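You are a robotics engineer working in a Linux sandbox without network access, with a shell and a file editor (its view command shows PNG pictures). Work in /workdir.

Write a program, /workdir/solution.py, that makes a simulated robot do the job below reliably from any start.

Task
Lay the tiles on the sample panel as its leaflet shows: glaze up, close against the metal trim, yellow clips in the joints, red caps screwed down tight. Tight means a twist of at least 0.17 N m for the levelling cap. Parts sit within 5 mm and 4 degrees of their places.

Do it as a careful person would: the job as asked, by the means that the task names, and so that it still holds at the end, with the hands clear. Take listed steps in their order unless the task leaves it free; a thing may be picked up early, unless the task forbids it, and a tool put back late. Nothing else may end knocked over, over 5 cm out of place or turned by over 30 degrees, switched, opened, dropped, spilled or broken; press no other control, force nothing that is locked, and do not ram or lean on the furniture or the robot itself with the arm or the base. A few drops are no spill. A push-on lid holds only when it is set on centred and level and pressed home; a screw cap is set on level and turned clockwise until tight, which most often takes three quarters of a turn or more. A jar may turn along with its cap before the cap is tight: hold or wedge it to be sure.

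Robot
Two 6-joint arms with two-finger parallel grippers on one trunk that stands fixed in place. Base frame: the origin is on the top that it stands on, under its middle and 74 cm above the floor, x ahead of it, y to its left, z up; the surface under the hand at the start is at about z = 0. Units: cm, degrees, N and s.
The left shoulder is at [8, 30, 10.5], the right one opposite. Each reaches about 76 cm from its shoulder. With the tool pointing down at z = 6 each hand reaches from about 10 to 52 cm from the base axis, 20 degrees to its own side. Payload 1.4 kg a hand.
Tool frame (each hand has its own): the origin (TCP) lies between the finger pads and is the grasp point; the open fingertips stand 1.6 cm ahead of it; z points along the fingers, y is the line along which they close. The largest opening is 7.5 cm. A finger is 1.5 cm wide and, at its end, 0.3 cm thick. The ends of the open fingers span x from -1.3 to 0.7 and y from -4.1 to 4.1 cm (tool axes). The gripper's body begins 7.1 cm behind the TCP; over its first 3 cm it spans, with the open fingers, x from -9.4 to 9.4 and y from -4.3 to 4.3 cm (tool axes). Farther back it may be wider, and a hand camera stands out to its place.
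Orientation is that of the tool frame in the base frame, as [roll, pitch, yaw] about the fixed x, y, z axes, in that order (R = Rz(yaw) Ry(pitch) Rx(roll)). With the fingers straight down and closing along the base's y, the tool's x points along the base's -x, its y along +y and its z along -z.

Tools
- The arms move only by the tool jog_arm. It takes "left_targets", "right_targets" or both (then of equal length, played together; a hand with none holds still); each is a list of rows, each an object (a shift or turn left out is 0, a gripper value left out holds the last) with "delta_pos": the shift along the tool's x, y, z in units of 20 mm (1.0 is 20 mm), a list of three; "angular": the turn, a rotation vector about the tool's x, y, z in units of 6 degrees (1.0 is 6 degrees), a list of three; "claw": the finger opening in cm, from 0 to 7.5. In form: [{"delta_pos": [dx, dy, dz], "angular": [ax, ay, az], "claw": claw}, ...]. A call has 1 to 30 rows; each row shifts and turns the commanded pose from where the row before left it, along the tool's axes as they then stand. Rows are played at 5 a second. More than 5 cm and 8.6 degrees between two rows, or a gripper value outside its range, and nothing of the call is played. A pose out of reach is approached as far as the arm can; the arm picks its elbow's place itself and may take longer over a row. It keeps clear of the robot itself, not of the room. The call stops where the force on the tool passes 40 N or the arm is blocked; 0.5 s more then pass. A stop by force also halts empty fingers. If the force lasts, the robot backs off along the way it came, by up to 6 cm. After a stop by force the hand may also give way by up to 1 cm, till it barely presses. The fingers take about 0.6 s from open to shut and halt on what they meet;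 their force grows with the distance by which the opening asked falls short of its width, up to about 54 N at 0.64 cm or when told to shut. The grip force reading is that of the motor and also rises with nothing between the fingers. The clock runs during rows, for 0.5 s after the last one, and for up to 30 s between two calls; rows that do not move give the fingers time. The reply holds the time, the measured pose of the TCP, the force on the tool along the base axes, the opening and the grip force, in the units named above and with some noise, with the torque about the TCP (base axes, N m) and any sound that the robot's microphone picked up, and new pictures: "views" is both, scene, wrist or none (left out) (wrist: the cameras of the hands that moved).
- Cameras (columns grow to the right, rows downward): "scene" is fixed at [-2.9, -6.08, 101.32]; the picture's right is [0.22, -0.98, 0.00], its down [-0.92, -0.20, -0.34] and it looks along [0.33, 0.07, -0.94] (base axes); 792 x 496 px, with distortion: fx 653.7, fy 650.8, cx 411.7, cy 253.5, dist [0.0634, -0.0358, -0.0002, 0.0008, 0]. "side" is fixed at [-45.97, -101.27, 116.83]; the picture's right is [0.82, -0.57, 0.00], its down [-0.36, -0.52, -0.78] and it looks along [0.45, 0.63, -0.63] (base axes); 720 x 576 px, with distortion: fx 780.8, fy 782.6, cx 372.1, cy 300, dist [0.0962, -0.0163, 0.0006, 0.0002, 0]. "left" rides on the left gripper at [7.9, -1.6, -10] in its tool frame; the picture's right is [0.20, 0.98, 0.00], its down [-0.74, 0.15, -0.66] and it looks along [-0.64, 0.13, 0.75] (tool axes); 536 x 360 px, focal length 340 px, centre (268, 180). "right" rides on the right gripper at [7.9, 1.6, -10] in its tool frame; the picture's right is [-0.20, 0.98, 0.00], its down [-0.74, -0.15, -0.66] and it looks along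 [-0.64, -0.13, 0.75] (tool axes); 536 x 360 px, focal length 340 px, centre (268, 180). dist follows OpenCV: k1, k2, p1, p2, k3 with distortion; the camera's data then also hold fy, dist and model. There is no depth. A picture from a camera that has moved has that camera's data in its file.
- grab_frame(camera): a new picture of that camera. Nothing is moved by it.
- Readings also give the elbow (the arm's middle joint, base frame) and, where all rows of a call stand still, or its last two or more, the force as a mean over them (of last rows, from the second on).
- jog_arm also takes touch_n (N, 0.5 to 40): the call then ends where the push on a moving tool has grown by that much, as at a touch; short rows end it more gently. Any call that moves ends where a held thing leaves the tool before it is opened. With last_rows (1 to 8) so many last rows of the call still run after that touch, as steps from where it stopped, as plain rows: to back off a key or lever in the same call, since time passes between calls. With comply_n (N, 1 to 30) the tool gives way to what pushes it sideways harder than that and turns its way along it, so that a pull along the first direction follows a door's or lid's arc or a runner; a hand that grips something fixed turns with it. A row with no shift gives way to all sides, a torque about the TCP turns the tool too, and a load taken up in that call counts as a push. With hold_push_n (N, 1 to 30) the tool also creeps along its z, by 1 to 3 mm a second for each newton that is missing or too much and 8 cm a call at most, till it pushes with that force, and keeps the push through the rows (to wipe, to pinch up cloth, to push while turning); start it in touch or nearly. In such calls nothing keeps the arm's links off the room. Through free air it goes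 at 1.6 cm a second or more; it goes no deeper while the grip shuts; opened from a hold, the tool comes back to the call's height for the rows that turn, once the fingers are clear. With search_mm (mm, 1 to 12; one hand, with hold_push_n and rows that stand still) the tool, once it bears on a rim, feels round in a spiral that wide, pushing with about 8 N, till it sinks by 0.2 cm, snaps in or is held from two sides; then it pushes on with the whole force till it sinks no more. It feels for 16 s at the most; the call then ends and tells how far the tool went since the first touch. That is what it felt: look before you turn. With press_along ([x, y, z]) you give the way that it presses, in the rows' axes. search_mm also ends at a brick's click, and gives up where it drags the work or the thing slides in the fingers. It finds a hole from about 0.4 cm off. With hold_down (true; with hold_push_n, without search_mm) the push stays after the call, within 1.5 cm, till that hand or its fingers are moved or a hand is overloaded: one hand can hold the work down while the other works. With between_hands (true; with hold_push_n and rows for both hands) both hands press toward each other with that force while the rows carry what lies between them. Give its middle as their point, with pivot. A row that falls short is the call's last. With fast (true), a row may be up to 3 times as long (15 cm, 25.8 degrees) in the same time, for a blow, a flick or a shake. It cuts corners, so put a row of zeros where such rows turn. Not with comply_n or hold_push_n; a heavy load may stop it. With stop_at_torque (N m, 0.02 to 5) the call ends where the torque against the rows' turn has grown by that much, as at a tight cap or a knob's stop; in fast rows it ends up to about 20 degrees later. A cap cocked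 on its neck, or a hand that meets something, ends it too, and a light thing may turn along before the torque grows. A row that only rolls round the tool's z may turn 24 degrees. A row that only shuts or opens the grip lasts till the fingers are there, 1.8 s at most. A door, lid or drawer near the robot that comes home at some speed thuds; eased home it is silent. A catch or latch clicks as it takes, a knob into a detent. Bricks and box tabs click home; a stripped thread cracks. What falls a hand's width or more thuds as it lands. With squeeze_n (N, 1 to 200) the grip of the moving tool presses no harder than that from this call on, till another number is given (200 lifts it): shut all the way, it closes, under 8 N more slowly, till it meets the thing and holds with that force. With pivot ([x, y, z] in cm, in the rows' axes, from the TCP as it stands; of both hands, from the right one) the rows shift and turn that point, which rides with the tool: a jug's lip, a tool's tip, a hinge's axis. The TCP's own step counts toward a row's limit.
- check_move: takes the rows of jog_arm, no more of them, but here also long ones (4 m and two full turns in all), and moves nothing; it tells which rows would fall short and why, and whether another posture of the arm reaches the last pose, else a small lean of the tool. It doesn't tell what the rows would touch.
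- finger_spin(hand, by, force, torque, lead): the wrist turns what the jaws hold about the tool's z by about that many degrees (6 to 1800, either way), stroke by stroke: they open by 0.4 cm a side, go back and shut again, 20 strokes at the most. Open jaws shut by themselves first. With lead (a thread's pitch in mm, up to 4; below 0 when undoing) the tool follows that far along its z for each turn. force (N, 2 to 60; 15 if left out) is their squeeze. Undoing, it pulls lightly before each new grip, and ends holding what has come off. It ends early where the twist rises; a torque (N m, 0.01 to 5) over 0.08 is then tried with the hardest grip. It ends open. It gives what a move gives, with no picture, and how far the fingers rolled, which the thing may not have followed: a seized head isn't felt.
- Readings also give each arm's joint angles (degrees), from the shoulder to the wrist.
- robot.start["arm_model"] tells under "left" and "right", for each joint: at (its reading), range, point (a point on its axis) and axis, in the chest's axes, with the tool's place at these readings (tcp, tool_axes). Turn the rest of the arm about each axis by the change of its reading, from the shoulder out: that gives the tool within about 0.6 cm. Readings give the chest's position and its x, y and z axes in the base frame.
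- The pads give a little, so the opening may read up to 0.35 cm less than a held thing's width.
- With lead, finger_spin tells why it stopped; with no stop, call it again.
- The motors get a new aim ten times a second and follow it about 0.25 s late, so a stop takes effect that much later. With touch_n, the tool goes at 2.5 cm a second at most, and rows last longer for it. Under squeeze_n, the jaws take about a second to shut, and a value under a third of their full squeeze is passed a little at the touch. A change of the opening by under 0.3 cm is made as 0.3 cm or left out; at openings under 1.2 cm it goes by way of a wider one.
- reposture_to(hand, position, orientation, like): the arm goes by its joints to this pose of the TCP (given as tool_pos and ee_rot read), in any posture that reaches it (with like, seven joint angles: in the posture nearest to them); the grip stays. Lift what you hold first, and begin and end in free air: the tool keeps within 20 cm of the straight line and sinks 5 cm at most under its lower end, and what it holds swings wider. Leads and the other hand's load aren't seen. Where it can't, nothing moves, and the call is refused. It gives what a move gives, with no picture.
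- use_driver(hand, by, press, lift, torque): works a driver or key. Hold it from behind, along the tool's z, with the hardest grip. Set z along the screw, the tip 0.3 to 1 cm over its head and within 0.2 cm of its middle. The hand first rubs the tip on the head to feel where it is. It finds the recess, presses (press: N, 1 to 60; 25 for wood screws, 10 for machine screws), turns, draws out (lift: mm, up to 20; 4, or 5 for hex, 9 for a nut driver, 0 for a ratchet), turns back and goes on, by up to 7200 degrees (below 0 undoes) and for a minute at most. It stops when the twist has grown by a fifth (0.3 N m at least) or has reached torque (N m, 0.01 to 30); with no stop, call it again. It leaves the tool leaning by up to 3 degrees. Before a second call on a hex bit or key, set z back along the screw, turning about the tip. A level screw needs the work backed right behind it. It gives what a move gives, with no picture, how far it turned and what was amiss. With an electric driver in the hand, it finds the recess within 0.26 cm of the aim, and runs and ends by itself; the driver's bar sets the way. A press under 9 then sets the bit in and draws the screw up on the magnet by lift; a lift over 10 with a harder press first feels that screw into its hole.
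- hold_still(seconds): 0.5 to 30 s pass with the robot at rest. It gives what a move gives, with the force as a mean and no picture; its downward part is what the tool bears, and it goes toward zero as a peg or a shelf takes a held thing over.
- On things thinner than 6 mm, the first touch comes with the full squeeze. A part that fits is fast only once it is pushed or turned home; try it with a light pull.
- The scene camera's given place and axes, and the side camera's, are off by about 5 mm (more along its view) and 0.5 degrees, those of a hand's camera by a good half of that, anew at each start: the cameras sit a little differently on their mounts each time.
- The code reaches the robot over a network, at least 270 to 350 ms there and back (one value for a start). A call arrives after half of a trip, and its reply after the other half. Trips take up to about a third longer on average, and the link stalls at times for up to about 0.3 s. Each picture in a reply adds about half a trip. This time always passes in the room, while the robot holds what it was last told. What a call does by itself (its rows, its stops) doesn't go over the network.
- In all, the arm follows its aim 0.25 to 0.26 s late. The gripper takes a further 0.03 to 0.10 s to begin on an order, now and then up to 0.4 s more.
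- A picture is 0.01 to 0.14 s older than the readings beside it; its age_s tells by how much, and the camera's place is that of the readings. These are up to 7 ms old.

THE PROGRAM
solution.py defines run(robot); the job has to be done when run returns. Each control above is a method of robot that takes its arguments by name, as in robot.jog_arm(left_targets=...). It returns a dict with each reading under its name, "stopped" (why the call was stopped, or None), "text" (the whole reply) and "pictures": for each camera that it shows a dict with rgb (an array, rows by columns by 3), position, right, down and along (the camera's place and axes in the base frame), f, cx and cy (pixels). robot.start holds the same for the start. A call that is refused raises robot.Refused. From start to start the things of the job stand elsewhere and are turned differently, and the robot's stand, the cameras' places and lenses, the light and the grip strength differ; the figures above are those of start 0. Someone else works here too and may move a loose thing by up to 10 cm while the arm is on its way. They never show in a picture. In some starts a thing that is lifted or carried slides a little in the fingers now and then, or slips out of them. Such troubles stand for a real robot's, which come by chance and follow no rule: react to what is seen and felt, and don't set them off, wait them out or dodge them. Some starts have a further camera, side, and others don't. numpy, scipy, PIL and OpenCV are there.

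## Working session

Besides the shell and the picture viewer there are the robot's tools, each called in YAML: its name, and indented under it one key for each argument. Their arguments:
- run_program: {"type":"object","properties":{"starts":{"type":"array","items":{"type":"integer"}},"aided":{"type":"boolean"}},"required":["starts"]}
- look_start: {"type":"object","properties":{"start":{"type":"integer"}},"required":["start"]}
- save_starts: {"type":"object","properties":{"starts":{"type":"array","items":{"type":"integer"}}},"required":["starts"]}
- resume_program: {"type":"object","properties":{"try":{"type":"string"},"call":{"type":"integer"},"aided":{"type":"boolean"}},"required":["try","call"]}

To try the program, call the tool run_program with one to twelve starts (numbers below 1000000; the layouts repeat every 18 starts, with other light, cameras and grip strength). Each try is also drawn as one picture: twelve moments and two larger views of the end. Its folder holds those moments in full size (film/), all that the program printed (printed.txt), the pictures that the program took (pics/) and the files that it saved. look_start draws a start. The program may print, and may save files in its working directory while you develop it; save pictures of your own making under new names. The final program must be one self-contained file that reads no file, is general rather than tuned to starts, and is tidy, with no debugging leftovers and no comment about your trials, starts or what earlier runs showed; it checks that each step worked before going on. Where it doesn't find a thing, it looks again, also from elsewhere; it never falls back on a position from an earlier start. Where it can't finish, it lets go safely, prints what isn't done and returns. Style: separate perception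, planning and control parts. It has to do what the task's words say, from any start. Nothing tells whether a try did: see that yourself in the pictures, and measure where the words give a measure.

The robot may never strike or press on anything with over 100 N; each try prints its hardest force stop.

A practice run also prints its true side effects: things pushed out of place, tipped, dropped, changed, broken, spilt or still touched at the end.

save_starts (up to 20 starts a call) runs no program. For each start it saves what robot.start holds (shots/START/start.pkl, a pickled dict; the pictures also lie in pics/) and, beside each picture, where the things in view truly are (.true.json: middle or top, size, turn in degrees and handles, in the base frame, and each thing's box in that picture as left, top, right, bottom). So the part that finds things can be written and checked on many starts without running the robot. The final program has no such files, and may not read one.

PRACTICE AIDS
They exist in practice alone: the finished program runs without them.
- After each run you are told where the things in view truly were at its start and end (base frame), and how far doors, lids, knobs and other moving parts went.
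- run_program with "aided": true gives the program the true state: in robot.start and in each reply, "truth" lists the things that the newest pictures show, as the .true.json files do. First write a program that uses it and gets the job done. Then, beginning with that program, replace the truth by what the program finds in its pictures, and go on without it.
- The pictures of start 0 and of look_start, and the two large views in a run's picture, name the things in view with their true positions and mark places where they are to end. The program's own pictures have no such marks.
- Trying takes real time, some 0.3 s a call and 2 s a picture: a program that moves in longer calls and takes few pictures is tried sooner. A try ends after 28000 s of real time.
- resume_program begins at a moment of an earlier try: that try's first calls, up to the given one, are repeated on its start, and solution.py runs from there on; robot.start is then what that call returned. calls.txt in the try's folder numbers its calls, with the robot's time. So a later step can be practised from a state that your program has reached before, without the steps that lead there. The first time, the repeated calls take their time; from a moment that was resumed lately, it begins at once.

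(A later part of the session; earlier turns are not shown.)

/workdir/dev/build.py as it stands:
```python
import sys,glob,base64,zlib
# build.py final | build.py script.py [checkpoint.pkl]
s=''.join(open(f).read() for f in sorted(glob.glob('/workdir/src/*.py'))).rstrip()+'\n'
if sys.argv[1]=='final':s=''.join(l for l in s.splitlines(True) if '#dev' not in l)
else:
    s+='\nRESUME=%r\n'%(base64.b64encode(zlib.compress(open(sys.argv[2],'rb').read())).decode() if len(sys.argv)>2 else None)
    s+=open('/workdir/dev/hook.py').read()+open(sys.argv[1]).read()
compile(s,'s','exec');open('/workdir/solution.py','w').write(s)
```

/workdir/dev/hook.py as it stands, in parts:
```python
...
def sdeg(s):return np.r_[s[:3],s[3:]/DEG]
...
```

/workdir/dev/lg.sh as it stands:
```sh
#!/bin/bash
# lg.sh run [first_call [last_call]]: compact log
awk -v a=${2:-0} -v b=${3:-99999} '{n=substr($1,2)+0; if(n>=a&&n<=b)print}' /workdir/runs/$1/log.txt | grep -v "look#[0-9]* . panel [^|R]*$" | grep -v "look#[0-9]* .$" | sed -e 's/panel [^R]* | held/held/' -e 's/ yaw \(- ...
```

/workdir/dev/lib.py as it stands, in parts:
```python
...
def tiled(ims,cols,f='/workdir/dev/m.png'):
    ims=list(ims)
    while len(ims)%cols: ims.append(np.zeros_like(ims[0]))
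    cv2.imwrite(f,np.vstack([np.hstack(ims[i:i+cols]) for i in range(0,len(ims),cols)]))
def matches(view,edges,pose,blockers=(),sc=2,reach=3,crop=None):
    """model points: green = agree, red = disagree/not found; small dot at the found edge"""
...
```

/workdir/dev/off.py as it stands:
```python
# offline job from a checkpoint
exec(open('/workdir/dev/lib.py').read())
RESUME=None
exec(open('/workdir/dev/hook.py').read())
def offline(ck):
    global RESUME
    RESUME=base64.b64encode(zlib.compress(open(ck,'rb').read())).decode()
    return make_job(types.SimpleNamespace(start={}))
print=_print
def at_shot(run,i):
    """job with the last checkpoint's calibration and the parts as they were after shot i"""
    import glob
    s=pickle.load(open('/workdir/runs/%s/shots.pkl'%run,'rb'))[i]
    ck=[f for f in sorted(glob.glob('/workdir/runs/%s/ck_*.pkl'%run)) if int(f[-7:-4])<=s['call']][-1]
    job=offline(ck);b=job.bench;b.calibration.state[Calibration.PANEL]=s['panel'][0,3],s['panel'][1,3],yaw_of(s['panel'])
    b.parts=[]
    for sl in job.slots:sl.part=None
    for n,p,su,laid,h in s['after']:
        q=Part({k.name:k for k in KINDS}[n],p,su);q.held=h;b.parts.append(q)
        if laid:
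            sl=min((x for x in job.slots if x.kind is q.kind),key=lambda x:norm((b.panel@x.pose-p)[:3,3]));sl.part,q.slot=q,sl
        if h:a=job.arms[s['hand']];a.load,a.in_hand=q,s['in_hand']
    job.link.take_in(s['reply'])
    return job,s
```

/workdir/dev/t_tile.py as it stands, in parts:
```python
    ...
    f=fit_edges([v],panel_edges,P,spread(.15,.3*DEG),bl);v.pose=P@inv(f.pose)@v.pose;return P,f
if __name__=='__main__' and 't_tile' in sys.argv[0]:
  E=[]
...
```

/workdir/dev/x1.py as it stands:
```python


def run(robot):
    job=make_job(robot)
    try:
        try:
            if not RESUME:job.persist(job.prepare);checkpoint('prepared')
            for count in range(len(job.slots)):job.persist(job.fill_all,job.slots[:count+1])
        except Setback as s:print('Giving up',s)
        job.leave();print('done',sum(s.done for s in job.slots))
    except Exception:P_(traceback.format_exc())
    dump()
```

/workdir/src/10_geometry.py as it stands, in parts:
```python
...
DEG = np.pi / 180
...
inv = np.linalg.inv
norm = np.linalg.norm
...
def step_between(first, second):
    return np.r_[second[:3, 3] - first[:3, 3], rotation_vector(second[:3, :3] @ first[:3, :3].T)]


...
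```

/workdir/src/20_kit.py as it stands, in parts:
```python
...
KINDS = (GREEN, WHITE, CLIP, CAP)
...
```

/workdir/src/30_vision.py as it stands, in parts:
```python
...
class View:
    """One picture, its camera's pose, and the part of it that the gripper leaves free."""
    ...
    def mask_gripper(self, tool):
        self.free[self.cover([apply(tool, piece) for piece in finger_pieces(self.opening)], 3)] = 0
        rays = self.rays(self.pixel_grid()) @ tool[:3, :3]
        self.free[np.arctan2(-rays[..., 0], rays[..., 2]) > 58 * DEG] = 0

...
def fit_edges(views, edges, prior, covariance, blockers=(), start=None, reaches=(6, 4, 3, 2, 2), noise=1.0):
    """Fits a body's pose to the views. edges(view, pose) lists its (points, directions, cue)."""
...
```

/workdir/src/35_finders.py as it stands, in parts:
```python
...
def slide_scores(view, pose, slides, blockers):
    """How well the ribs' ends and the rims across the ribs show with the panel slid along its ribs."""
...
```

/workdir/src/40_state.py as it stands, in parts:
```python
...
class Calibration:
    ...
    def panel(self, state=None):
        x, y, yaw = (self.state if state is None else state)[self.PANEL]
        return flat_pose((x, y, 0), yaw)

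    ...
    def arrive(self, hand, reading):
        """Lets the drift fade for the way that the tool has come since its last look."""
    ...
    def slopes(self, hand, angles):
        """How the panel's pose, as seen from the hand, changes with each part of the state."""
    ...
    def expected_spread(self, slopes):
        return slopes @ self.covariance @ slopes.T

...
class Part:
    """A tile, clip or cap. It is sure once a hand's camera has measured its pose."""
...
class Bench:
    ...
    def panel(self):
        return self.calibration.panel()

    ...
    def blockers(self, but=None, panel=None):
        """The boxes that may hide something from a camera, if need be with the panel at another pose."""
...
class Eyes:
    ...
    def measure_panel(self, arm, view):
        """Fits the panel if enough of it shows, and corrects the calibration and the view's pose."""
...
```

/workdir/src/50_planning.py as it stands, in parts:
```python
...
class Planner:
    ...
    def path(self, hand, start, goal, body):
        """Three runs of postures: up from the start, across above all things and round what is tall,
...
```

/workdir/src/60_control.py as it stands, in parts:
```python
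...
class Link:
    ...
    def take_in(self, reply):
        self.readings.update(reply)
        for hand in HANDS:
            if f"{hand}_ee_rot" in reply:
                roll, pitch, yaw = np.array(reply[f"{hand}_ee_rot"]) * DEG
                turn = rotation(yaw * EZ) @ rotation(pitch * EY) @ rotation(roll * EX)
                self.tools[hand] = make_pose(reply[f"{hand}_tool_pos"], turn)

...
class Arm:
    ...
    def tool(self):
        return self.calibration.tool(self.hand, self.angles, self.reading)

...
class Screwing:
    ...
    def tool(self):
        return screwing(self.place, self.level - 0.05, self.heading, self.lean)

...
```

```bash
cd /workdir; cat src/50_planning.py
```

```text
# ======================================================================================
# Planning
# ======================================================================================

def tool_pose(tip, heading, lean=0.0):
    """The tool with its fingertips at a point, its camera looking along the heading, and its
    fingers leaning that way from straight down."""
    turn = rotation(heading * EZ) @ rotation(-lean * EY) @ np.diag([-1.0, 1, -1])
    return make_pose(tip - FINGERTIP * turn[:, 2], turn)


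def screwing(place, level, heading, lean):
    """The tool at the neck of a cap whose underside is at this level."""
    return tool_pose(np.r_[place[:2], level + NECK_START + 0.1 + BLADE * np.sin(lean)], heading, lean)


def fingertip_level(tool):
    return apply(tool, np.array([(-BLADE, 0, FINGERTIP), (BLADE, 0, FINGERTIP)]))[:, 2].min()


def backed(tool, distance):
    return shifted(tool, -distance * tool[:3, 2])


def wire(corners, spacing):
    """Points along the edges of a box, or of a piece given as two sections of four corners."""
    pairs = [(i, i + 4) for i in range(4)] + [(i + k, (i + 1) % 4 + k) for i in range(4) for k in (0, 4)]
    return np.vstack([corners] + [along(corners[i], corners[j], int(norm(corners[i] - corners[j]) / spacing))[0]
                                  for i, j in pairs])


def box_wire(low, high, spacing):
    return wire(box(low, high)[[0, 1, 3, 2, 4, 5, 7, 6]], spacing)


def distance_to(points, corners):
    """The least distance from any of the points to a line through the corners."""
    gaps = []
    for first, second in zip(corners, corners[1:]):
        share = np.clip((points - first) @ (second - first) / norm(second - first) ** 2, 0, 1)
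        gaps.append(norm(points - first - np.outer(share, second - first), axis=1).min())
    return min(gaps)


@functools.lru_cache(maxsize=None)
def gripper_points(opening):
    fingers = [wire(piece, 0.5 if piece[:, 2].max() > -2 else 1.0) for piece in finger_pieces(opening)]
    points = np.vstack(fingers + [box_wire(*PALM, 1.5), box_wire(*CAMERA_BODY, 1.8)])
    return np.unique(points.round(2), axis=0)


def part_points(kind):
    return kind.corners if kind is CAP else np.vstack([box_wire(*size, 0.6) for size in kind.boxes])


class Obstacles:
    """Upright prisms, each a rectangle grown by a radius. Fingertips may come close to the
    top of those that parts lie on."""

    TALL, NEAR, POST = 99.0, 0.3, 3.8

    def __init__(self, bench, but=()):
        self.rows = []
        self.add_box(bench.board, (-200, -200, 0), (200, 200, 0), self.NEAR)
        for size in (BOARD, *RAILS):
            self.add_box(bench.board, *size, self.NEAR)
        self.add_box(bench.panel, PANEL_LOW, np.r_[PANEL_HIGH[:2], RIB_TOP], self.NEAR)
        for trim in TRIMS:
            self.add_box(bench.panel, *trim, self.NEAR)
        for start, top in ((3.3, 1.5), (4.4, 4), (6.2, 8), (8.8, 13), (11.8, 26)):
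            self.add_box(bench.board, (start, -60, 0), (40, 30, top))
        self.add_post((0, 0), 5.0, 3.0)
        self.add_post((0, 0), self.POST, self.TALL)
        for chain in bench.calibration.chains.values():
            self.add_box(make_pose(chain.base * (1, 1, 0)), (-6, -11, 0), (4.5, 11, 2.2))
        for part in bench.parts:
            if part.held or part in but:
                continue
            if part.kind.shape != "tile" and not part.sure:
                self.add_post(part.middle, 2.8, part.pose[2, 3] + 4.6)
            elif part.kind is CAP and tilt_of(part.pose) < 35 * DEG:
                for radius, height in ((SKIRT_RADIUS, 1.0), (NECK_RADIUS + 0.1, CAP_HEIGHT)):
                    self.add_post(apply(part.pose, 0.8 * height * EZ), radius, apply(part.pose, ring(radius, height))[:, 2].max())
            else:
                for size in part.kind.boxes:
                    self.add_box(part.pose, *size, self.NEAR * (part.kind.shape == "tile"))
        self.rows = np.array(self.rows, np.float32)

    def add_post(self, centre, radius, top):
        self.rows.append((centre[0], centre[1], 1, 0, 0, 0, radius, top, 0))

    def add_box(self, pose, low, high, allowance=0.0):
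        corners = apply(pose, box(low, high))
        centre, size, angle = cv2.minAreaRect(corners[:, :2].astype(np.float32))
        self.rows.append((*centre, np.cos(angle * DEG), np.sin(angle * DEG), size[0] / 2, size[1] / 2, 0,
                          corners[:, 2].max(), allowance))

    def gaps(self, points):
        """How far each point is beside each prism, and how far above it."""
        x, y, cosine, sine, half_x, half_y, radius, top, _ = self.rows.T
        points = points.astype(np.float32)
        dx, dy = points[:, :1] - x, points[:, 1:2] - y
        beside = np.hypot(np.maximum(np.abs(dx * cosine + dy * sine) - half_x, 0),
                          np.maximum(np.abs(dy * cosine - dx * sine) - half_y, 0)) - radius
        return beside, points[:, 2:] - top

    def clearance(self, points):
        beside, above = self.gaps(points)
        return np.maximum(np.where(beside > 0, beside, -9), above + self.rows[:, 8]).min()

    def lift(self, points, side, height):
        """How much higher the points must be to pass with these margins over all that is not tall."""
        beside, above = self.gaps(points)
        return max(0.0, ((height - above) * (beside < side) * (self.rows[:, 7] < self.TALL)).max())


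class Grip:
    """A way to hold a part: the tool's pose in the part's frame, and the part's width between the pads.
    A steep grip takes a part that lies on its side."""

    def __init__(self, height, heading, lean, width, cost=0.0, offset=0.0):
        self.steep = abs(lean) > 45
        self.pose = tool_pose((0, offset, height + BLADE * abs(np.sin(lean * DEG)) * (not self.steep)), heading * DEG, lean * DEG)
        self.pose = backed(self.pose, -0.2 * self.steep * (1 + width))
        self.width, self.cost = width, cost + (lean / 14) ** 2
        self.opening = min(width + (2.8 if width < 2 else 2.2), WIDEST)


STEM_SIDES, STEEP = ((90, STEM[0], 0), (0, STEM[1], 5)), (60, 75, 88, -60, -75, -88)
GRIPS = {"tile": [Grip(0.22 + 0.005 * abs(lean), 90, lean, TILE[0]) for lean in (0, 8, 16, 24, 32, -12)],
         "clip": [Grip(2.0, heading, lean, width, cost) for lean in (0, 10, 20, 30, -12, -24) for heading, width, cost in STEM_SIDES],
         "cap": [Grip(1.6, 0, lean, 2 * NECK_RADIUS) for lean in (0, 12, 24, -15)]}
SPARE_GRIPS = {"tile": [Grip(0.3, 90, lean, TILE[0], 9 + abs(offset), offset) for lean in (0, 20) for offset in (0, 2, -2, 3.5, -3.5)],
               "clip": [Grip(2.1, heading, lean, width, cost) for lean in STEEP for heading, width, cost in STEM_SIDES],
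               "cap": [Grip(2.2, 0, lean, 2 * NECK_RADIUS) for lean in STEEP]}
SYMMETRIES = {shape: [flat_pose((0, 0, 0), yaw * DEG) for yaw in range(0, 360, step)]
              for shape, step in (("tile", 180), ("clip", 180), ("cap", 20))}
SKEWS = {"tile": [[(0, 0, 0)]],
         "clip": [[(0, 0, 0)], list(itertools.product((0, -15, 15), (0,), (0, -18, 18))),
                  list(itertools.product((0, -25, 25), (0,), (0, -30, 30)))],
         "cap": [[(0, 0, 0)], [(-15, 0, 0), (15, 0, 0)]]}


class Planner:
    """Chooses hands, grips, viewpoints and paths."""

    CLEAR, HOVER, UNREACHABLE = 0.3, 3.5, 30.0
    TILE_ASIDE = 1.4
    PARKED = np.array([62, -10, 102, 74, 90, 0]) * DEG

    def __init__(self, bench):
        self.bench, self.calibration, self.chains = bench, bench.calibration, bench.calibration.chains
        self.other_arm = {hand: self.skeleton(other, self.parked(other)) for hand, other in zip(HANDS, HANDS[::-1])}

    def parked(self, hand):
        return self.PARKED * (SIDE[hand] * np.sign(self.chains[hand].axes[0, 2]), 1, 1, 1, 1, 1)

    def posture(self, hand, tool, seed=None):
        """The joint readings for a true pose of the tool, or None if it is beyond the joints' limits."""
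        chain = self.chains[hand]
        if seed is None and (norm(tool[:2, 3] - chain.base[:2]) > 68 or abs(chain.seed(tool)[5]) > 135 * DEG):
            return None
        angles = self.calibration.angles_for(hand, tool, seed)
        return angles if angles is not None and chain.slack(angles) >= 0 else None

    def skeleton(self, hand, angles):
        """An arm's foot, shoulder, elbow and wrist joints."""
        joints = self.chains[hand].forward(angles)[1]
        return np.vstack([joints[0] * (1, 1, 0), joints[1:]])

    def rooms(self, hand, angles, points):
        """The room between points of the tool and the arm's own column, between the arm and
        the other one, which is parked, and between its links and the post."""
        points, own = apply(self.chains[hand].forward(angles)[0], points), self.skeleton(hand, angles)
        links = np.linspace(own[2:-1], own[3:], 6).reshape(-1, 3)
        return np.array([distance_to(points, own[:3]) - 5.3,
                         min(distance_to(points, self.other_arm[hand]) - 7.0, distance_to(links, self.other_arm[hand]) - 11.5),
                         norm(links[:, :2], axis=1).min() - Obstacles.POST - 4.0])

    def strain(self, hand, angles):
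        """A cost that grows near the joints' limits and with the wrist turned far."""
        return max(0.0, 1 - self.chains[hand].slack(angles) / (12 * DEG)) ** 2 * 2 + 0.15 * angles[5] ** 2

    def reach_cost(self, hand, tools, opening, obstacles, clear=CLEAR):
        """What it costs to pass through these tool poses; None if one is out of reach or not clear."""
        angles, cost = None, 0.0
        for tool in tools:
            angles = self.posture(hand, tool, angles)
            if angles is None or self.rooms(hand, angles, gripper_points(round(opening, 1))).min() < 0:
                return None
            cost = max(cost, self.strain(hand, angles))
        clearance = min(obstacles.clearance(apply(tool, gripper_points(round(opening, 1)))) for tool in tools)
        return cost + 3 * max(0.0, 0.45 - clearance) if clearance >= clear else None

    def take(self, hand, part, grip, obstacles):
        """The cost of taking a part with this grip, and the tool's pose in the part's frame. A light
        part may be taken askew, since the pads turn it square as they shut."""
        options = []
        for skews in SKEWS[part.kind.shape]:
            for symmetry, skew in itertools.product(SYMMETRIES[part.kind.shape], skews):
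                relative = symmetry @ grip.pose @ turn_about(0.7 * EZ, rotation(np.array(skew) * DEG))
                tool = part.pose @ relative
                if tool[2, 2] < -0.7:
                    cost = self.reach_cost(hand, (tool, backed(tool, self.HOVER)), grip.opening, obstacles)
                    if cost is not None:
                        options.append((cost + (norm(skew) / 14) ** 2 + 3 * part.grips_tried.count((hand, grip)), relative))
            if options or grip.width == STEM[1]:
                break
        return min(options, key=lambda option: option[0], default=None)

    def nearly_laid(self, slot, part):
        """Whether a loose part lies so that it need only be pushed home or screwed down. A tile
        that would have to cross a rib is rather taken again, as long as a finger fits behind it."""
        shift, yaw = self.bench.offset(slot, part)
        low, high, turn, tilt = {"tile": ((-3.5, -0.35 if shift[0] < -1.0 else -2.5, -0.2), (0.5, 0.5, 0.2), 8, 2),
                                 "clip": ((-5, -0.2, -0.1), (0.5, 0.2, 0.1), 5, 3),
                                 "cap": ((-0.7, -0.7, -0.4), (0.7, 0.7, 1.3), 180, 12)}[slot.kind.shape]
        return (shift > low).all() and (shift < high).all() and abs(yaw) < turn * DEG and tilt_of(part.pose) < tilt * DEG

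    def lay(self, hand, slot, grip_pose, width, obstacles, clear=CLEAR, near=None):
        """The cost of laying a part that is held so, and the pose in which it is set down; if a
        pose is given, one that is turned little from it."""
        shape, options = slot.kind.shape, []
        ways = {"tile": ((0, 0.4, 0.25), (0, -self.TILE_ASIDE, 0.25), (0, -self.TILE_ASIDE, 2.0)),
                "clip": ((0, 0, 0), (0, 0, 2.0)), "cap": ((0, 0, 0), (0, 0, 3.7))}[shape]
        for short in {"tile": (1.2, 1.6, 2.0), "clip": (2.6,), "cap": (0.0,)}[shape]:
            for symmetry in SYMMETRIES[shape]:
                pose = self.bench.panel @ shifted(slot.pose, -short * EX) @ symmetry
                tools = [shifted(pose @ grip_pose, self.bench.panel[:3, :3] @ shift) for shift in ways]
                cost = self.reach_cost(hand, tools, width + 0.7, obstacles, clear)
                if cost is not None:
                    options.append((cost + short + (0 if near is None else 9 * norm(step_between(near, pose)[3:])), pose))
            if options:
                break
        return min(options, key=lambda option: option[0], default=None)

    def takes(self, part, grips):
        obstacles = Obstacles(self.bench, [part])
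        options = {(hand, grip): self.take(hand, part, grip, obstacles) for hand in HANDS for grip in grips}
        return {key: option for key, option in options.items() if option is not None}

    def lays(self, slot, but):
        obstacles = Obstacles(self.bench, but + slot.beneath())
        options = {(hand, grip): self.lay(hand, slot, grip.pose, grip.width, obstacles)
                   for hand in HANDS for grip in GRIPS[slot.kind.shape]}
        return {key: option for key, option in options.items() if option is not None}

    def route(self, takes, lays):
        """The cheapest (cost, hand, grip, tool's pose at the part) that serves both to take and to lay."""
        options = [(cost + lays[hand, grip][0] + grip.cost, hand, grip, relative)
                   for (hand, grip), (cost, relative) in takes.items() if (hand, grip) in lays]
        return min(options, key=lambda option: option[0], default=(self.UNREACHABLE, None, None, None))

    def choose(self, slots):
        """The part for the first of these slots, so that the others can be served too, and its route.
        A part that lies on the panel or on another tile goes first."""
        parts = self.bench.loose(slots[0].kind)
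        takes = [self.takes(part, GRIPS[part.kind.shape]) for part in parts]
        routes = [[self.route(take, lays) for take in takes] for lays in (self.lays(slot, parts) for slot in slots[:len(parts)])]
        urgent = [self.bench.on_panel(part.middle, 2) or part.pose[2, 3] > RACK_TOP + 0.4 and part.kind.shape == "tile" for part in parts]
        order = min(itertools.permutations(range(len(parts)), len(routes)),
                    key=lambda order: (not urgent[order[0]], sum(row[i][0] for row, i in zip(routes, order)) + 0.05 * routes[0][order[0]][0]))
        return (parts[order[0]], *routes[0][order[0]][1:])

    def spots(self, part, helper):
        """Free, level places for a part, the handiest for that hand first."""
        bench, base = self.bench, self.chains[helper].base
        others = [apply(other.pose, footprint(other.kind)) for other in bench.parts if other is not part and not other.held]
        others = np.vstack(others + [apply(bench.panel, box_wire(PANEL_LOW, PANEL_HIGH, 1))])[:, :2]
        under = footprint(part.kind) + 0.8 * np.sign(footprint(part.kind))
        spots = [bench.board @ make_pose((x, y, RACK_TOP)) for x in RACK_PLACES for y in RACKS if part.kind.shape == "tile"]
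        for x, y in itertools.product(np.arange(-36.8, -22, 1.5), np.arange(-50, 20, 2.5)):
            pose = bench.board @ make_pose((x, y, 0))
            heights = bench.heights(apply(pose, under), part)
            if np.ptp(heights) < 0.05 and heights[0] < BOARD_TOP + 0.05:
                spots.append(shifted(pose, heights[0] * EZ))
        gaps = [norm(apply(pose, footprint(part.kind))[:, None, :2] - others, axis=2).min() for pose in spots]
        costs = [abs(norm((pose[:3, 3] - base)[:2]) - 30) + 3 * max(0.0, 4.5 - gap) + 0.15 * norm(pose[:3, 3] - part.middle)
                 + 2 * max(0.0, 17 - norm(pose[:2, 3])) for pose, gap in zip(spots, gaps)]
        return [spots[i] for i in np.argsort(costs) if gaps[i] > 2.2]

    def aside(self, hand, part, grip_pose, opening, helper):
        """A pose to put a part down in, from which the helper can take it again; None if there is none.
        A part in a steep grip may be let go at a slant from which it falls on its feet."""
        obstacles, kind = Obstacles(self.bench, [part]), part.kind
        lean = -np.arcsin(np.clip(grip_pose[2, 0], -1, 1))
        slants = [0.0] if abs(lean) < 40 * DEG else np.sign(lean) * np.array([15, 25, 38]) * DEG
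        yaws = np.arange(0, 360, 180 if kind.shape == "tile" else 30) * DEG
        for spot in self.spots(part, helper)[:40]:
            options = []
            for yaw, slant in itertools.product(yaws, slants):
                upright = spot @ flat_pose((0, 0, 0), yaw)
                pose = resting_pose(kind, upright[:3, :3] @ rotation(slant * grip_pose[:3, 1]), spot[:3, 3], spot[2, 3])
                tool = pose @ grip_pose
                cost = self.reach_cost(hand, (tool, shifted(tool, 2 * EZ)), opening, obstacles)
                again = cost is not None and self.take(helper, Part(kind, upright), GRIPS[kind.shape][0], obstacles)
                if again:
                    options.append((cost + again[0] + 3 * abs(slant), pose))
            if options:
                return min(options, key=lambda option: option[0])[1]
        return None

    def helper(self, slot):
        """The hand that lays a part in the slot most easily."""
        lays = self.lays(slot, self.bench.loose(slot.kind))
        if not lays:
            raise Setback(f"no hand reaches the place of the {slot}")
        return min(lays, key=lambda key: lays[key][0] + key[1].cost)[0]

    def detour(self, part, helper):
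        """The hand, grip and tool's pose with which a part can be moved to a better place, or None."""
        takes = self.takes(part, GRIPS[part.kind.shape] + SPARE_GRIPS[part.kind.shape])
        for hand, grip in sorted(takes, key=lambda key: takes[key][0] + 0.2 * key[1].cost)[:6]:
            if self.aside(hand, part, grip.pose, grip.width + 1.2, helper) is not None:
                return hand, grip, takes[hand, grip][1]
        return None

    def strokes(self, slot, opening):
        """The hand and the lean with which a cap is best screwed down, and the headings of a stroke."""
        obstacles, options = Obstacles(self.bench, [slot.part] + slot.beneath()), []
        for hand, lean in itertools.product(HANDS, np.array([0, 10, 20, 30]) * DEG):
            run = []
            for heading in np.arange(200, -201, -10) * DEG:
                tools = [screwing(slot.part.pose[:3, 3], level, heading, lean) for level in (THREAD_START + 0.3, TILE_TOP)]
                run = run + [heading] if self.reach_cost(hand, tools, opening, obstacles) is not None else []
                if len(run) > 5:
                    options.append((2 * lean - min(len(run), 19) * 10 * DEG + 0.01 * abs(np.mean(run[-19:])), hand, lean, run[-19:]))
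        if not options:
            raise Setback(f"the {slot} cannot be reached for turning")
        return min(options, key=lambda option: option[0])[1:]

    def viewpoints(self, hand, target, heading=None, lean=15 * DEG, distance=7.5, opening=WIDEST):
        """Tool poses from which the hand's camera sees a point, with their costs, the best first."""
        obstacles, options = Obstacles(self.bench), []
        for own_heading, own_lean in itertools.product(np.arange(-180, 180, 15) * DEG, np.array([-15, 0, 15, 30]) * DEG):
            tool = tool_pose(np.zeros(3), own_heading, own_lean)
            tool[:3, 3] = target - tool[:3, :3] @ (-1.5, 0, distance)
            angles = self.posture(hand, tool)
            body = gripper_points(opening)
            if angles is not None and min(obstacles.clearance(apply(tool, body)), *self.rooms(hand, angles, body)) > 1.0:
                aside = 0 if heading is None else 2 * (1 - np.cos(own_heading - heading))
                options.append((self.strain(hand, angles) + 2 * aside + 3 * (own_lean - lean) ** 2, tool))
        return sorted(options, key=lambda option: option[0])

    def pusher(self, hand, part, contact, direction, travel, near):
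        """The pose, near a given one, in which the shut fingers touch a part to push it.
        For a clip the fingertips lead, so that they meet its stem low down and do not tip it."""
        obstacles, options = Obstacles(self.bench, [part]), []
        slant, height, thickness = (20 * DEG, 0.85, 0.3) if part.kind is CLIP else (0.0, 0.2, 0.38)
        for turn, lean in itertools.product((90, -90), (0, 8, 16, 24, 32, -12)):
            heading = np.arctan2(direction[1], direction[0]) + turn * DEG
            tip = contact + (height + BLADE * abs(np.sin(lean * DEG))) * EZ - thickness * direction
            tool = turn_about(tip, rotation(slant * np.cross(direction, EZ))) @ tool_pose(tip, heading, lean * DEG)
            tools = [shifted(tool, shift) for shift in (2.5 * EZ - 0.6 * direction, -0.6 * direction, (travel - 0.4) * direction)]
            cost = self.reach_cost(hand, tools, 0.0, obstacles, 0.05)
            if cost is not None:
                options.append((cost + (lean / 20) ** 2 + norm(step_between(near, tool)[3:]), tool))
        return min(options, key=lambda option: option[0])[1] if options else None

    def path(self, hand, start, goal, body):
        """Three runs of postures: up from the start, across above all things and round what is tall,
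        and down to the goal. A long way also clears parts that may have been moved. body holds the
        points of the gripper and its load in the tool's frame."""
        chain, obstacles = self.chains[hand], Obstacles(self.bench)
        way = step_between(chain.forward(start)[0], chain.forward(goal)[0])
        count = 2 + int(max(norm(way[:3]) / 1.2, np.abs(goal - start).max() / (4 * DEG)))
        line = start + np.linspace(0, 1, count)[:, None] * (goal - start)
        slope = 0.5 * np.maximum(np.abs(np.subtract.outer(np.arange(count), np.arange(count))) - 1, 0)
        pillars = np.array([chain.base, self.other_arm[hand][0], np.zeros(3)])
        floor = BOARD_TOP + STEM[2] + 1.0 if norm(way[:2]) > 9 else 0.0

        def moved(angles, height, *outwards):
            pose = chain.forward(angles)[0]
            shift = height * EZ + sum(by * unit((pose[:3, 3] - pillar) * (1, 1, 0)) for by, pillar in zip(outwards, pillars))
            return chain.nearest(shifted(pose, shift), angles) if norm(shift) > 0.01 else angles

        def needs_at(angles):
            points, rooms = apply(self.calibration.tool(hand, angles), body), self.rooms(hand, angles, body)
            rooms[2] = min(rooms[2], norm(points[:, :2], axis=1).min() - Obstacles.POST - 0.5)
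            return np.r_[max(obstacles.lift(points, 1.2, 1.5), floor - points[:, 2].min()), 0.5 - rooms]

        across, detours = line, np.zeros((count, 4))
        for attempt in range(7):
            needs = np.array([needs_at(angles) for angles in across])
            needs[[0, -1], 1:] = 0
            if needs.max() < 0.25 + 0.15 * attempt:
                break
            detours = (np.maximum(needs, 0) + detours - slope[:, :, None]).max(1)
            detours[[0, -1], 1:] = 0
            across = [moved(angles, *detour) for angles, detour in zip(line, detours)]
        else:
            raise Setback("no clear path is found")
        up, down = ([moved(end, height) for height in np.linspace(0, top, 2 + int(top))] if top > 0.05 else []
                    for end, top in ((start, detours[0, 0]), (goal, detours[-1, 0])))
        return up, across, down[::-1]
```

```bash
cd /workdir; W=170 dev/lg.sh 028_start42 120 175 | head -80; grep -n "look#2[6-9]\|look#3[0-5]" runs/028_start42/log.txt | cut -c1-220; cat dev/hook.py | head -120
```

```text
[120 235] advance short 0.17 lag [0.61 0. 0.09 -0.34 -1.03 -0.05] F [-0.7, 0.9, -0.6]
[123 241] locate clip sd [0.03 0.03 0.02] 49/56 d [0.05 -0.01] est-true [0.07 0.05 0.03] true [-5.2 -4.7 5.1] -90 ERR [0.05 -0.05] 0.0
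[123 241] == checkpoint clip of row 1, left
[123 241] take clip left [20.4 14.8 0.9] lean 10 w 0.2
[125 248] measure clip True 89/99 d [0.12 -0.02 0.02 -0.02 -0.18 0.35] est-true [-0.07 -0.7 0.02] true [-26.7 -4.4 2.9] -173 tilt 0
[130 255] look#29 l held 72/75 d [0.03 0.02 -0.3 -0.12 -0.82 -0.17] est-true [-0.3 -0.66 0.26] true [-26.7 -4.3 4.] -173
[132 261] look#30 l held 64/76 d [0.06 0.01 -0.1 -0.16 0.55 0.23] est-true [-0.03 0.05 0.18] true [-7.7 -19.1 6.5] yaw 90 tilt 1
[141 276] locate clip sd [0.02 0.02 0.02] 69/79 d [-0.45 -0.06] est-true [-0.63 0.04 0.03] true [-7.6 -20. 5.1] 90 ERR [-3.05 -0.06] 0.2
[143 282] advance short 0.73 lag [0.67 0.12 0.02 0.3 -0.75 0.09] F [-3.5, 2.1, 0.0]
[146 288] locate clip sd [0.02 0.03 0.02] 49/59 d [-0.44 0.02] est-true [-0.8 0.06 0.03] true [-5.2 -20. 5.1] 90 ERR [-0.82 -0.04] 0.9
[148 293] advance short 1.03 lag [0.94 0.13 -0.04 0.24 -0.93 0.2] F [-1.2, 0.1, 0.3]
[151 298] locate clip sd [0.02 0.03 0.02] 46/60 d [-0.22 -0.01] est-true [-0.79 0.05 0.03] true [-5.2 -20. 5.1] 90 ERR [-0.81 -0.05] 0.2
[153 303] advance short 1.00 lag [0.96 0.03 -0.05 -0.27 -1.18 -0.07] F [-1.6, 1.5, 0.2]
[156 308] locate clip sd [0.02 0.03 0.02] 44/58 d [-0.27 0.] est-true [-0.81 -0.05 0.03] true [-5.2 -19.9 5.1] 90 ERR [-0.83 -0.05] 0.5
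[158 313] advance short 1.01 lag [0.94 0.03 -0.14 -0.01 -0.78 0.16] F [-1.4, 0.1, -1.0]
[161 318] locate clip sd [0.02 0.03 0.02] 50/63 d [-0.28 0.02] est-true [-0.84 -0.03 0.03] true [-5.2 -19.9 5.1] 90 ERR [-0.86 -0.03] 0.6
[163 324] advance short 1.01 lag [0.97 0.03 -0.1 -0.29 -1.11 -0.02] F [-0.9, -2.6, 0.2]
[166 329] locate clip sd [0.02 0.03 0.02] 47/61 d [-0.26 0.] est-true [-0.81 -0.02 0.03] true [-5.2 -19.9 5.1] 90 ERR [-0.83 -0.02] 0.2
[168 334] advance short 1.01 lag [1.05 0.02 -0.18 -0.22 -1.18 0.17] F [-2.7, 0.8, -0.1]
[169 336] PRINT Setback: the clip of row 1, right does not come to its place.
[169 336] relax lag [0.03 -0.03 0.32 -0.4 -0.07 0.13] F [1.3, -0.5, 0.1] load at [-6.12 -19.32 3.77]
[173 346] scan gr?(38,31,1.7) gr?(46,31,1.7) wh?(29,-24,1.7) wh?(46,-24,1.7) cl?(41,-1,3.4) cl(13,9,-0.0) cl(18,34,0.8) ca?(23,-0,0.9) ca?(11,-2,-0.0) ca?(18,-13,-0.0) ca
[175 354] locate clip sd [inf inf inf] 21/43 d [-0.6 0.04] est-true [-0.53 0.08 0.03] true [-5.2 -4.7 5.1] -90 ERR [0.05 -0.05] 0.0
58:[116 227] look#26 l panel 224/242 corr [0.09 -0.07 -0.03 -0.03 -0.31 -0.19]
61:[123 241] look#27 l panel 211/241 corr [0.05 0.02 0.03 -0.06 -0. -0.04]
65:[125 248] look#28 l panel 227/253 corr [-0.27 -0.65 0.05 0.35 0.22 0.17]
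67:[130 255] look#29 l panel 104/120 corr [-0.09 0.05 0. -0.05 -0. -0.04] | held 72/75 d [0.03 0.02 -0.3 -0.12 -0.82 -0.17] est-true [-0.3 -0.66 0.26] true [-26.7 -4.3 4.] yaw -173 tilt 0
68:[132 261] look#30 l panel 228/256 corr [0.13 0.55 -0.09 0.21 -0.01 -0.12] | held 64/76 d [0.06 0.01 -0.1 -0.16 0.55 0.23] est-true [-0.03 0.05 0.18] true [-7.7 -19.1 6.5] yaw 90 tilt 1
69:[141 276] look#31 l panel 162/226 corr [-0.5 0.16 -0.18 0.06 -0.01 -0.02]
72:[146 288] look#32 l panel 180/224 corr [-0.22 -0.13 -0.05 -0.3 0.29 -0.17]
75:[151 298] look#33 l panel 180/216 corr [0.03 0.05 0.02 0. -0.05 0.04]
78:[156 308] look#34 l panel 153/180 corr [-0.02 0.05 -0.05 0.08 -0.04 0.03]
81:[161 318] look#35 l panel 176/229 corr [-0.02 -0.03 -0. 0. 0.01 -0.04]
# ---- dev hook ----
import pickle,os,time,traceback,sys,types,base64,zlib
np.set_printoptions(precision=2,suppress=True,linewidth=220)
SHOTS=[];JOB=[None];CALLS=[0];TRACE=[]
def T_():return JOB[0].link.readings.get('time',0)
LOG=[]
def P_(*a):LOG.append(' '.join(('[%d %.0f] '%(CALLS[0],T_())+' '.join(map(str,a))).split()).replace('[ ','[').replace(' ]',']'))
def sdeg(s):return np.r_[s[:3],s[3:]/DEG]
def truth_local(reply,kind,guess):
    th=reply.get('truth') or []
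    if isinstance(th,dict):th=th.get('things',[])
    pn=[t for t in th if 'panel' in t['name']]
    if pn:JOB[0].tp=flat_pose((*pn[0]['centre'][:2],0),(pn[0]['yaw']+90)*DEG)@make_pose((8.6,15.3,0))
    c=[t for t in th if kind.name.split()[0] in t['name']]
    if not c or not hasattr(JOB[0],'tp'):return ''
    L=[apply(inv(JOB[0].tp),t['centre']) for t in c];g=apply(inv(JOB[0].bench.panel)@guess,(0,0,kind.corners[:,2].max()/2))
    i=int(np.argmin([norm(l-g) for l in L]));return 'est-true %s true %s yaw %.0f tilt %d'%(g-L[i],L[i],c[i]['yaw'],c[i]['tilt'])
_call=Link.call
def call(self,control,**k):
    CALLS[0]+=1;cm={h:a.command for h,a in JOB[0].arms.items()};r=_call(self,control,**k)
    if r.get('stopped'):P_('STOP',r['stopped'])
    TRACE.append((CALLS[0],control,k,{a:b for a,b in r.items() if a not in('pictures',)},cm))
    if r.get('pictures'):self.last=r
    return r
Link.call=call
_look=Eyes.look
def look(self,arm,**k):
    before=arm.tool;ih=arm.in_hand.copy();rec=dict(hand=arm.hand,before=before,in_hand0=ih,load=arm.load and arm.load.kind.name,panel0=self.bench.panel,parts=[(p.kind.name,p.pose.copy(),p.sure,p.slot is not None,p.held) for p in self.bench.parts])
    try:v=_look(self,arm,**k)
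    finally:
        rec.update(call=CALLS[0],reply=self.link.last,opening=arm.opening,mount=self.mounts.get(arm.hand),tool=arm.tool,panel=self.bench.panel,in_hand=arm.in_hand,angles=arm.angles,reading=arm.reading);SHOTS.append(rec)
    rec['after']=rec['parts'];f=getattr(v,'panel_fit',None);o='look#%d %s'%(len(SHOTS)-1,arm.hand[0])
    if f:o+=' panel %d/%d %s corr %s'%(f.agreed,f.looked,'' if v.shows_panel else 'REJ',sdeg(step_between(inv(rec['panel0'])@before,inv(self.bench.panel)@arm.tool)))
    if arm.load is not None:o+=' | held %d/%d d %s %s'%(v.load_fit.agreed,v.load_fit.looked,sdeg(step_between(ih,arm.in_hand)),truth_local(self.link.last,arm.load.kind,arm.load.pose))
    P_(o);return v
Eyes.look=look
_measure=Eyes.measure
def measure(self,view,part,*a,**k):
    b=part.pose;ok=_measure(self,view,part,*a,**k);f=view.part_fit;SHOTS[-1]['after']=[(p.kind.name,p.pose.copy(),p.sure,p.slot is not None,p.held) for p in self.bench.parts]
    P_('  measure',part.kind.name,ok,'%d/%d'%(f.agreed,f.looked),'d',sdeg(step_between(b,f.pose)),truth_local(self.link.last,part.kind,f.pose),'tilt %.0f'%(tilt_of(f.pose)/DEG));return ok
Eyes.measure=measure
_locate=Eyes.locate
def locate(self,view,part,*a,**k):
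    b=part.pose;sd=_locate(self,view,part,*a,**k);f=view.part_fit;SHOTS[-1]['after']=[(p.kind.name,p.pose.copy(),p.sure,p.slot is not None,p.held) for p in self.bench.parts];e=JOB[0].bench.offset(part.slot,part)
    P_('  locate',part.kind.name,'sd',sd,'%d/%d'%(f.agreed,f.looked),'d',step_between(b,f.pose)[:2],truth_local(self.link.last,part.kind,f.pose),'ERR %s %.1f'%(e[0][:3 if part.kind is CAP else 2],e[1]/DEG));return sd
Eyes.locate=locate
_note=Bench.note
def note(self,kind,pose,sure):
    if sure:P_('  detect',kind.name,pose[:3,3],'tilt %.0f'%(tilt_of(pose)/DEG),truth_local(JOB[0].link.last,kind,pose))
    return _note(self,kind,pose,sure)
Bench.note=note
_adv=Arm.advance
def advance(self,tool,d,*a,**k):
    r=_adv(self,tool,d,*a,**k);P_('  advance short %.2f'%r,'lag',sdeg(step_between(self.reading,self.command)),'F',self.link.readings[self.hand+'_ft_force']);return r
Arm.advance=advance
_feel=Arm.feel
def feel(self,tool,d):
    _feel(self,tool,d);P_('  feel past %.2f'%((self.tool-tool)[:3,3]@d),'lag',sdeg(step_between(self.reading,self.command))[:3],truth_local(self.link.readings,self.load.kind,self.tool@self.in_hand))
Arm.feel=feel
_relax=Arm.relax
def relax(self,*a,**k):
    P_('  relax lag',sdeg(step_between(self.reading,self.command)),'F',self.link.readings[self.hand+'_ft_force'],'load at',(inv(JOB[0].bench.panel)@self.tool@self.in_hand)[:3,3]);return _relax(self,*a,**k)
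Arm.relax=relax
_print=print
def print(*a,**k):P_('PRINT',*a)
_strain=Screwing.strain
def strain(self,*a):
    h=self.heading;r=_strain(self,*a);P_('  strain from %.0f to %.0f turned %.0f peak %.2f'%(h/DEG,self.heading/DEG,self.turned/DEG,r));return r
Screwing.strain=strain
_fill=Job.fill
def fill(self,slot):
    _fill(self,slot);checkpoint(str(slot))
Job.fill=fill
_take=Job.take
def take(self,arm,part,grip,rel):
    P_('take',part.kind.name,arm.hand,part.pose[:3,3],'lean %.0f'%(-np.arcsin(grip.pose[2,0])/DEG),'w',grip.width);return _take(self,arm,part,grip,rel)
Job.take=take
_aside=Job.put_aside
def put_aside(self,arm,h):
    p=arm.load;_aside(self,arm,h);P_('put aside',p.kind.name,p.pose[:3,3],'tilt %.0f'%(tilt_of(p.pose)/DEG))
Job.put_aside=put_aside
_flp=Eyes.find_loose_parts
def flp(self,view):
    _flp(self,view);P_('scan',' '.join('%s%s(%.0f,%.0f,%.1f)'%(p.kind.name[:2],'' if p.sure else '?',*p.pose[:3,3]) for p in self.bench.parts if p.loose))
Eyes.find_loose_parts=flp
def state_of(job):
    b=job.bench;c=b.calibration
    return dict(calls=CALLS[0],state=c.state,cov=c.covariance,seen=c.last_seen_from,board=b.board,mounts=job.eyes.mounts,given=job.eyes.given_mounts,readings={k:v for k,v in job.link.readings.items() if k not in('pictures','truth')},
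      parts=[(KINDS.index(p.kind),{k:v for k,v in vars(p).items() if k not in('kind','slot','grips_tried')},job.slots.index(p.slot) if p.slot else None) for p in b.parts],
      slots=[{k:v for k,v in vars(s).items() if k not in('kind','part','pose','under')} for s in job.slots],
      arms={h:(a.command,a.trim,b.parts.index(a.load) if a.load else None,a.in_hand) for h,a in job.arms.items()},
      start={k:job.link.robot.start[k] for k in('arm_model','chest position','chest axes')} if not hasattr(job,'start0') else job.start0)
def restore(job,d):
    b=job.bench;c=b.calibration;CALLS[0]=d['calls'];job.start0=d['start'];job.eyes.given_mounts=d['given']
    c.state,c.covariance,c.last_seen_from,b.board,job.eyes.mounts=d['state'],d['cov'],d['seen'],d['board'],d['mounts']
    for s,v in zip(job.slots,d['slots']):vars(s).update(v)
    for k,v,s in d['parts']:
        p=Part(KINDS[k],v['pose']);vars(p).update(v);b.parts.append(p)
        if s is not None:p.slot=job.slots[s];p.slot.part=p;p.slot.done=d['slots'][s].get('done',True)
    for h,(cm,tr,l,ih) in d['arms'].items():
        a=job.arms[h];a.command,a.trim,a.in_hand=cm,tr,ih;a.load=None if l is None else b.parts[l]
def checkpoint(name):
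    P_('== checkpoint',name);pickle.dump(state_of(JOB[0]),open('ck_%03d.pkl'%CALLS[0],'wb'))
def make_job(robot):
    d=pickle.loads(zlib.decompress(base64.b64decode(RESUME))) if RESUME else None
    if d:
        for k,v in d['start'].items():robot.start[k]=v
        if 'left' not in (robot.start.get('pictures') or {}) or 'right' not in robot.start['pictures']:
            robot.start['pictures']={h:dict(rgb=np.zeros((9,9,3)),f=1,cx=0,cy=0,right=EX,down=EY,along=EZ,position=EX) for h in HANDS}
        for k,v in d['readings'].items():robot.start.setdefault(k,v)
    job=JOB[0]=Job(robot);job.link.last=robot.start
    if d:restore(job,d)
    return job
def dump():
    open('log.txt','w').write('\n'.join(LOG)+'\n');_print('\n'.join(l[:150] for l in LOG[-1:]));pickle.dump(SHOTS,open('shots.pkl','wb'));pickle.dump(TRACE,open('trace.pkl','wb'))
```

```bash
cd /workdir; cat dev/lib.py; cat > dev/t_pan.py <<'E'
# replay measure_panel over a run: t_pan.py run first last
exec(open('/workdir/dev/off.py').read())
import glob
KN={k.name:k for k in KINDS}
def replay(run,a,b,each=None):
    S=pickle.load(open('/workdir/runs/%s/shots.pkl'%run,'rb'))
    ck=[f for f in sorted(glob.glob('/workdir/runs/%s/ck_*.pkl'%run)) if int(f[-7:-4])<S[a]['call']][-1];c0=int(ck[-7:-4])
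    job=offline(ck);bn=job.bench
    for i,s in enumerate(S[:b+1]):
        if s['call']<=c0:continue
        job.link.take_in(s['reply']);arm=job.arms[s['hand']];bn.parts=[]
        for x in job.arms.values():x.load=None
        for sl in job.slots:sl.part=None
        for n,p,su,laid,h in s['parts']:
            q=Part(KN[n],bn.panel@inv(s['panel0'])@p if laid else p,su);q.held=h;bn.parts.append(q)
            if laid:
                sl=min((x for x in job.slots if x.kind is q.kind),key=lambda x:norm((bn.panel@x.pose-q.pose)[:3,3]));sl.part,q.slot=q,sl
            if h:arm.load,arm.in_hand=q,s['in_hand']
        v=View(s['reply']['pictures'][s['hand']],s['opening']);v.pose=s['mount'];v.mask_gripper(np.eye(4))
        bn.calibration.arrive(arm.hand,arm.reading);v.pose=arm.tool@s['mount'];before=inv(bn.panel)@arm.tool
        if each and i>=a:each(i,job,arm,v,s)
        ok=job.eyes.measure_panel(arm,v);f=getattr(v,'panel_fit',None)
        if i>=a:yield i,s,ok,f,step_between(before,inv(bn.panel)@arm.tool),step_between(inv(s['panel'])@s['tool'],inv(bn.panel)@arm.tool)
if __name__=='__main__' and 't_pan' in sys.argv[0]:
    for i,s,ok,f,c,d in replay(sys.argv[1],int(sys.argv[2]),int(sys.argv[3])):
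        print(i,s['hand'][0],ok,f and '%d/%d'%(f.agreed,f.looked),'corr',sdeg(c),'vs run',d[:3])
E
python dev/build.py dev/x1.py >/dev/null; cd dev; python t_pan.py 028_start42 28 35
```

```text
import glob,pickle,json,os
for _f in sorted(glob.glob('/workdir/src/*.py')): exec(compile(open(_f).read(),_f,'exec'))
np.set_printoptions(precision=2,suppress=True,linewidth=200)
def pics(run):
    L=pickle.load(open(run+'/log.pkl','rb'))
    return L[0][2],[(h,c,r,r['pictures'][h]) for h,c,r in L if h!='start' and h in r.get('pictures',{})]
def overlay(view,items,sc=2,crop=None,flip=True):
    im=cv2.resize(np.clip(view.rgb[...,::-1],0,255).astype(np.uint8),None,fx=sc,fy=sc,interpolation=cv2.INTER_CUBIC)
    m=cv2.resize(view.free,None,fx=sc,fy=sc)<.5;im[m,0]=np.minimum(im[m,0].astype(int)+30,255)
    for edges,pose in items:
        for P,D,cue in edges(view,pose):
            for a in view.project(apply(pose,P)):
                if 0<a[0]<536 and 0<a[1]<360 and view.free[int(a[1]),int(a[0])]:cv2.circle(im,tuple(((a*sc-.5)*16).astype(int)),12,(255,255,0),-1,cv2.LINE_AA,4)
    if crop is not None:
        c=view.project(crop[0])*sc;im=cv2.getRectSubPix(im,(int(crop[1]*sc),int(crop[1]*sc)),(float(c[0]),float(c[1])))
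    return np.ascontiguousarray(im[::-1,::-1]) if flip else im
def tiled(ims,cols,f='/workdir/dev/m.png'):
    ims=list(ims)
    while len(ims)%cols: ims.append(np.zeros_like(ims[0]))
    cv2.imwrite(f,np.vstack([np.hstack(ims[i:i+cols]) for i in range(0,len(ims),cols)]))
def matches(view,edges,pose,blockers=(),sc=2,reach=3,crop=None):
    """model points: green = agree, red = disagree/not found; small dot at the found edge"""
    im=cv2.resize(np.clip(view.rgb[...,::-1],0,255).astype(np.uint8),None,fx=sc,fy=sc,interpolation=cv2.INTER_CUBIC)
    dot=lambda a,c,r:cv2.circle(im,tuple(((a*sc-.5)*16).astype(int)),r,c,-1,cv2.LINE_AA,4)
    for P,D,cue in edges(view,pose):
        W=apply(pose,P);k=view.shows(W)&~hidden(view.pose[:3,3],W,blockers)
        if not k.any():continue
        seen,found,px,n=find_edges(view,W[k],D[k]@pose[:3,:3].T,cue,reach)
        for a,s_,f,p in zip(view.project(W[k]),seen,found,px):
            if not s_:continue
            ok=f and norm(a-p)<.9;dot(a,(0,255,0) if ok else (0,0,255),16)
            if f and not ok:dot(p,(255,255,0),12)
    if crop is not None:
        c=view.project(crop[0])*sc;im=cv2.getRectSubPix(im,(int(crop[1]*sc),int(crop[1]*sc)),(float(c[0]),float(c[1])))
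    return np.ascontiguousarray(im[::-1,::-1])
28 l False 13/191 corr [0. 0. 0. 0. 0. 0.] vs run [20.88  0.55  0.1 ]
29 l False 39/315 corr [0. 0. 0. 0. 0. 0.] vs run [20.35  0.31  2.52]
30 l False 28/229 corr [0. 0. 0. 0. 0. 0.] vs run [ 0.94 14.3   0.18]
31 l False 137/304 corr [0. 0. 0. 0. 0. 0.] vs run [ 2.99 14.95  0.62]
32 l False 116/235 corr [0. 0. 0. 0. 0. 0.] vs run [ 0.41 15.31  0.43]
33 l False 112/213 corr [0. 0. 0. 0. 0. 0.] vs run [ 0.35 15.29  0.16]
34 l False 93/218 corr [0. 0. 0. 0. 0. 0.] vs run [ 0.57 15.12  0.48]
35 l False 142/236 corr [0. 0. 0. 0. 0. 0.] vs run [ 0.44 15.41  0.32]
```

```bash
cd /workdir/dev; python - <<'E'
import sys;sys.path.insert(0,'/workdir/dev')
s=open('t_pan.py').read()
s=s.replace("job.link.take_in(s['reply']);arm=job.arms[s['hand']];bn.parts=[]","arm=job.arms[s['hand']];bn.parts=[];A=np.array(job.link.readings[arm.hand+'_joint angles'],float);A[arm.chain.used]=s['angles']/DEG;job.link.readings[arm.hand+'_joint angles']=A;job.link.tools[arm.hand]=s['reading']")
open('t_pan.py','w').write(s)
E
python t_pan.py 028_start42 28 35
```

```text
28 l True 227/253 corr [-0.22 -0.67  0.07  0.33  0.04  0.07] vs run [0. 0. 0.]
29 l True 104/120 corr [-0.09  0.05  0.01 -0.02 -0.   -0.04] vs run [0. 0. 0.]
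30 l True 228/256 corr [ 0.1   0.56 -0.05  0.35 -0.02 -0.14] vs run [0. 0. 0.]
31 l True 162/226 corr [-0.5   0.22 -0.19  0.17 -0.02 -0.11] vs run [0. 0. 0.]
32 l True 180/224 corr [-0.22 -0.11 -0.08 -0.24  0.28 -0.19] vs run [0. 0. 0.]
33 l True 180/216 corr [ 0.02  0.05  0.01  0.   -0.04  0.03] vs run [0. 0. 0.]
34 l True 153/180 corr [-0.03  0.06 -0.07  0.09 -0.03  0.02] vs run [0. 0. 0.]
35 l True 176/229 corr [-0.03 -0.02 -0.02  0.01  0.02 -0.04] vs run [0. 0. 0.]
```

```bash
cd /workdir/dev; cat > t_pan2.py <<'E'
exec(open('/workdir/dev/t_pan.py').read().split("if __name__=='__main__' and 't_pan'")[0])
ims=[]
def each(i,job,arm,v,s):
    bn=job.bench;c=bn.calibration;former=bn.panel
    if arm.load is not None:arm.load.pose=arm.tool@arm.in_hand
    sl=c.slopes(arm.hand,arm.angles);ex=c.expected_spread(sl)
    f=fit_edges([v],panel_edges,former,ex,bn.blockers(),former)
    print(i,'local',f.agreed,f.looked,sdeg(step_between(former,f.pose)),'sd',np.sqrt(np.diag(ex))[:3])
    slides=np.arange(-3.5,3.5,.04);sc=slide_scores(v,f.pose,slides,bn.blockers(panel=f.pose))
    k=np.abs(slides)<1.7;print(np.c_[slides,sc][k][::2].T.round(1))
    ims.append(matches(v,panel_edges,f.pose,bn.blockers(),sc=2))
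for r in replay(sys.argv[1],int(sys.argv[2]),int(sys.argv[3]),each):print(r[0],r[3].agreed,r[3].looked,r[4][:3])
tiled(ims,1)
E
python t_pan2.py 028_start42 31 31
```

```text
31 local 139 248 [-0.06  0.21  0.09  0.02 -0.02  0.12] sd [0.12 0.1  0.12]
[[-1.7 -1.6 -1.5 -1.5 -1.4 -1.3 -1.2 -1.1 -1.1 -1.  -0.9 -0.8 -0.7 -0.7 -0.6 -0.5 -0.4 -0.3 -0.3 -0.2 -0.1 -0.   0.1  0.1  0.2  0.3  0.4  0.5  0.5  0.6  0.7  0.8  0.9  0.9  1.   1.1  1.2  1.3  1.3  1.4  1.5  1.6  1.7]
 [ 1.6  1.7  2.   4.4  8.5 10.4 10.7 10.1 10.2 11.  10.2  7.4  6.1  4.8  3.2  4.   8.1 12.3 15.8 20.2 22.6 22.4 21.  17.7 13.6 10.2  7.6  7.2  7.9  8.2  8.2 10.4 14.9 17.7 18.2 17.8 15.6 12.6 11.3 10.9 10.6 10.4 10.5]]
31 162 226 [-0.5   0.22 -0.19]
```

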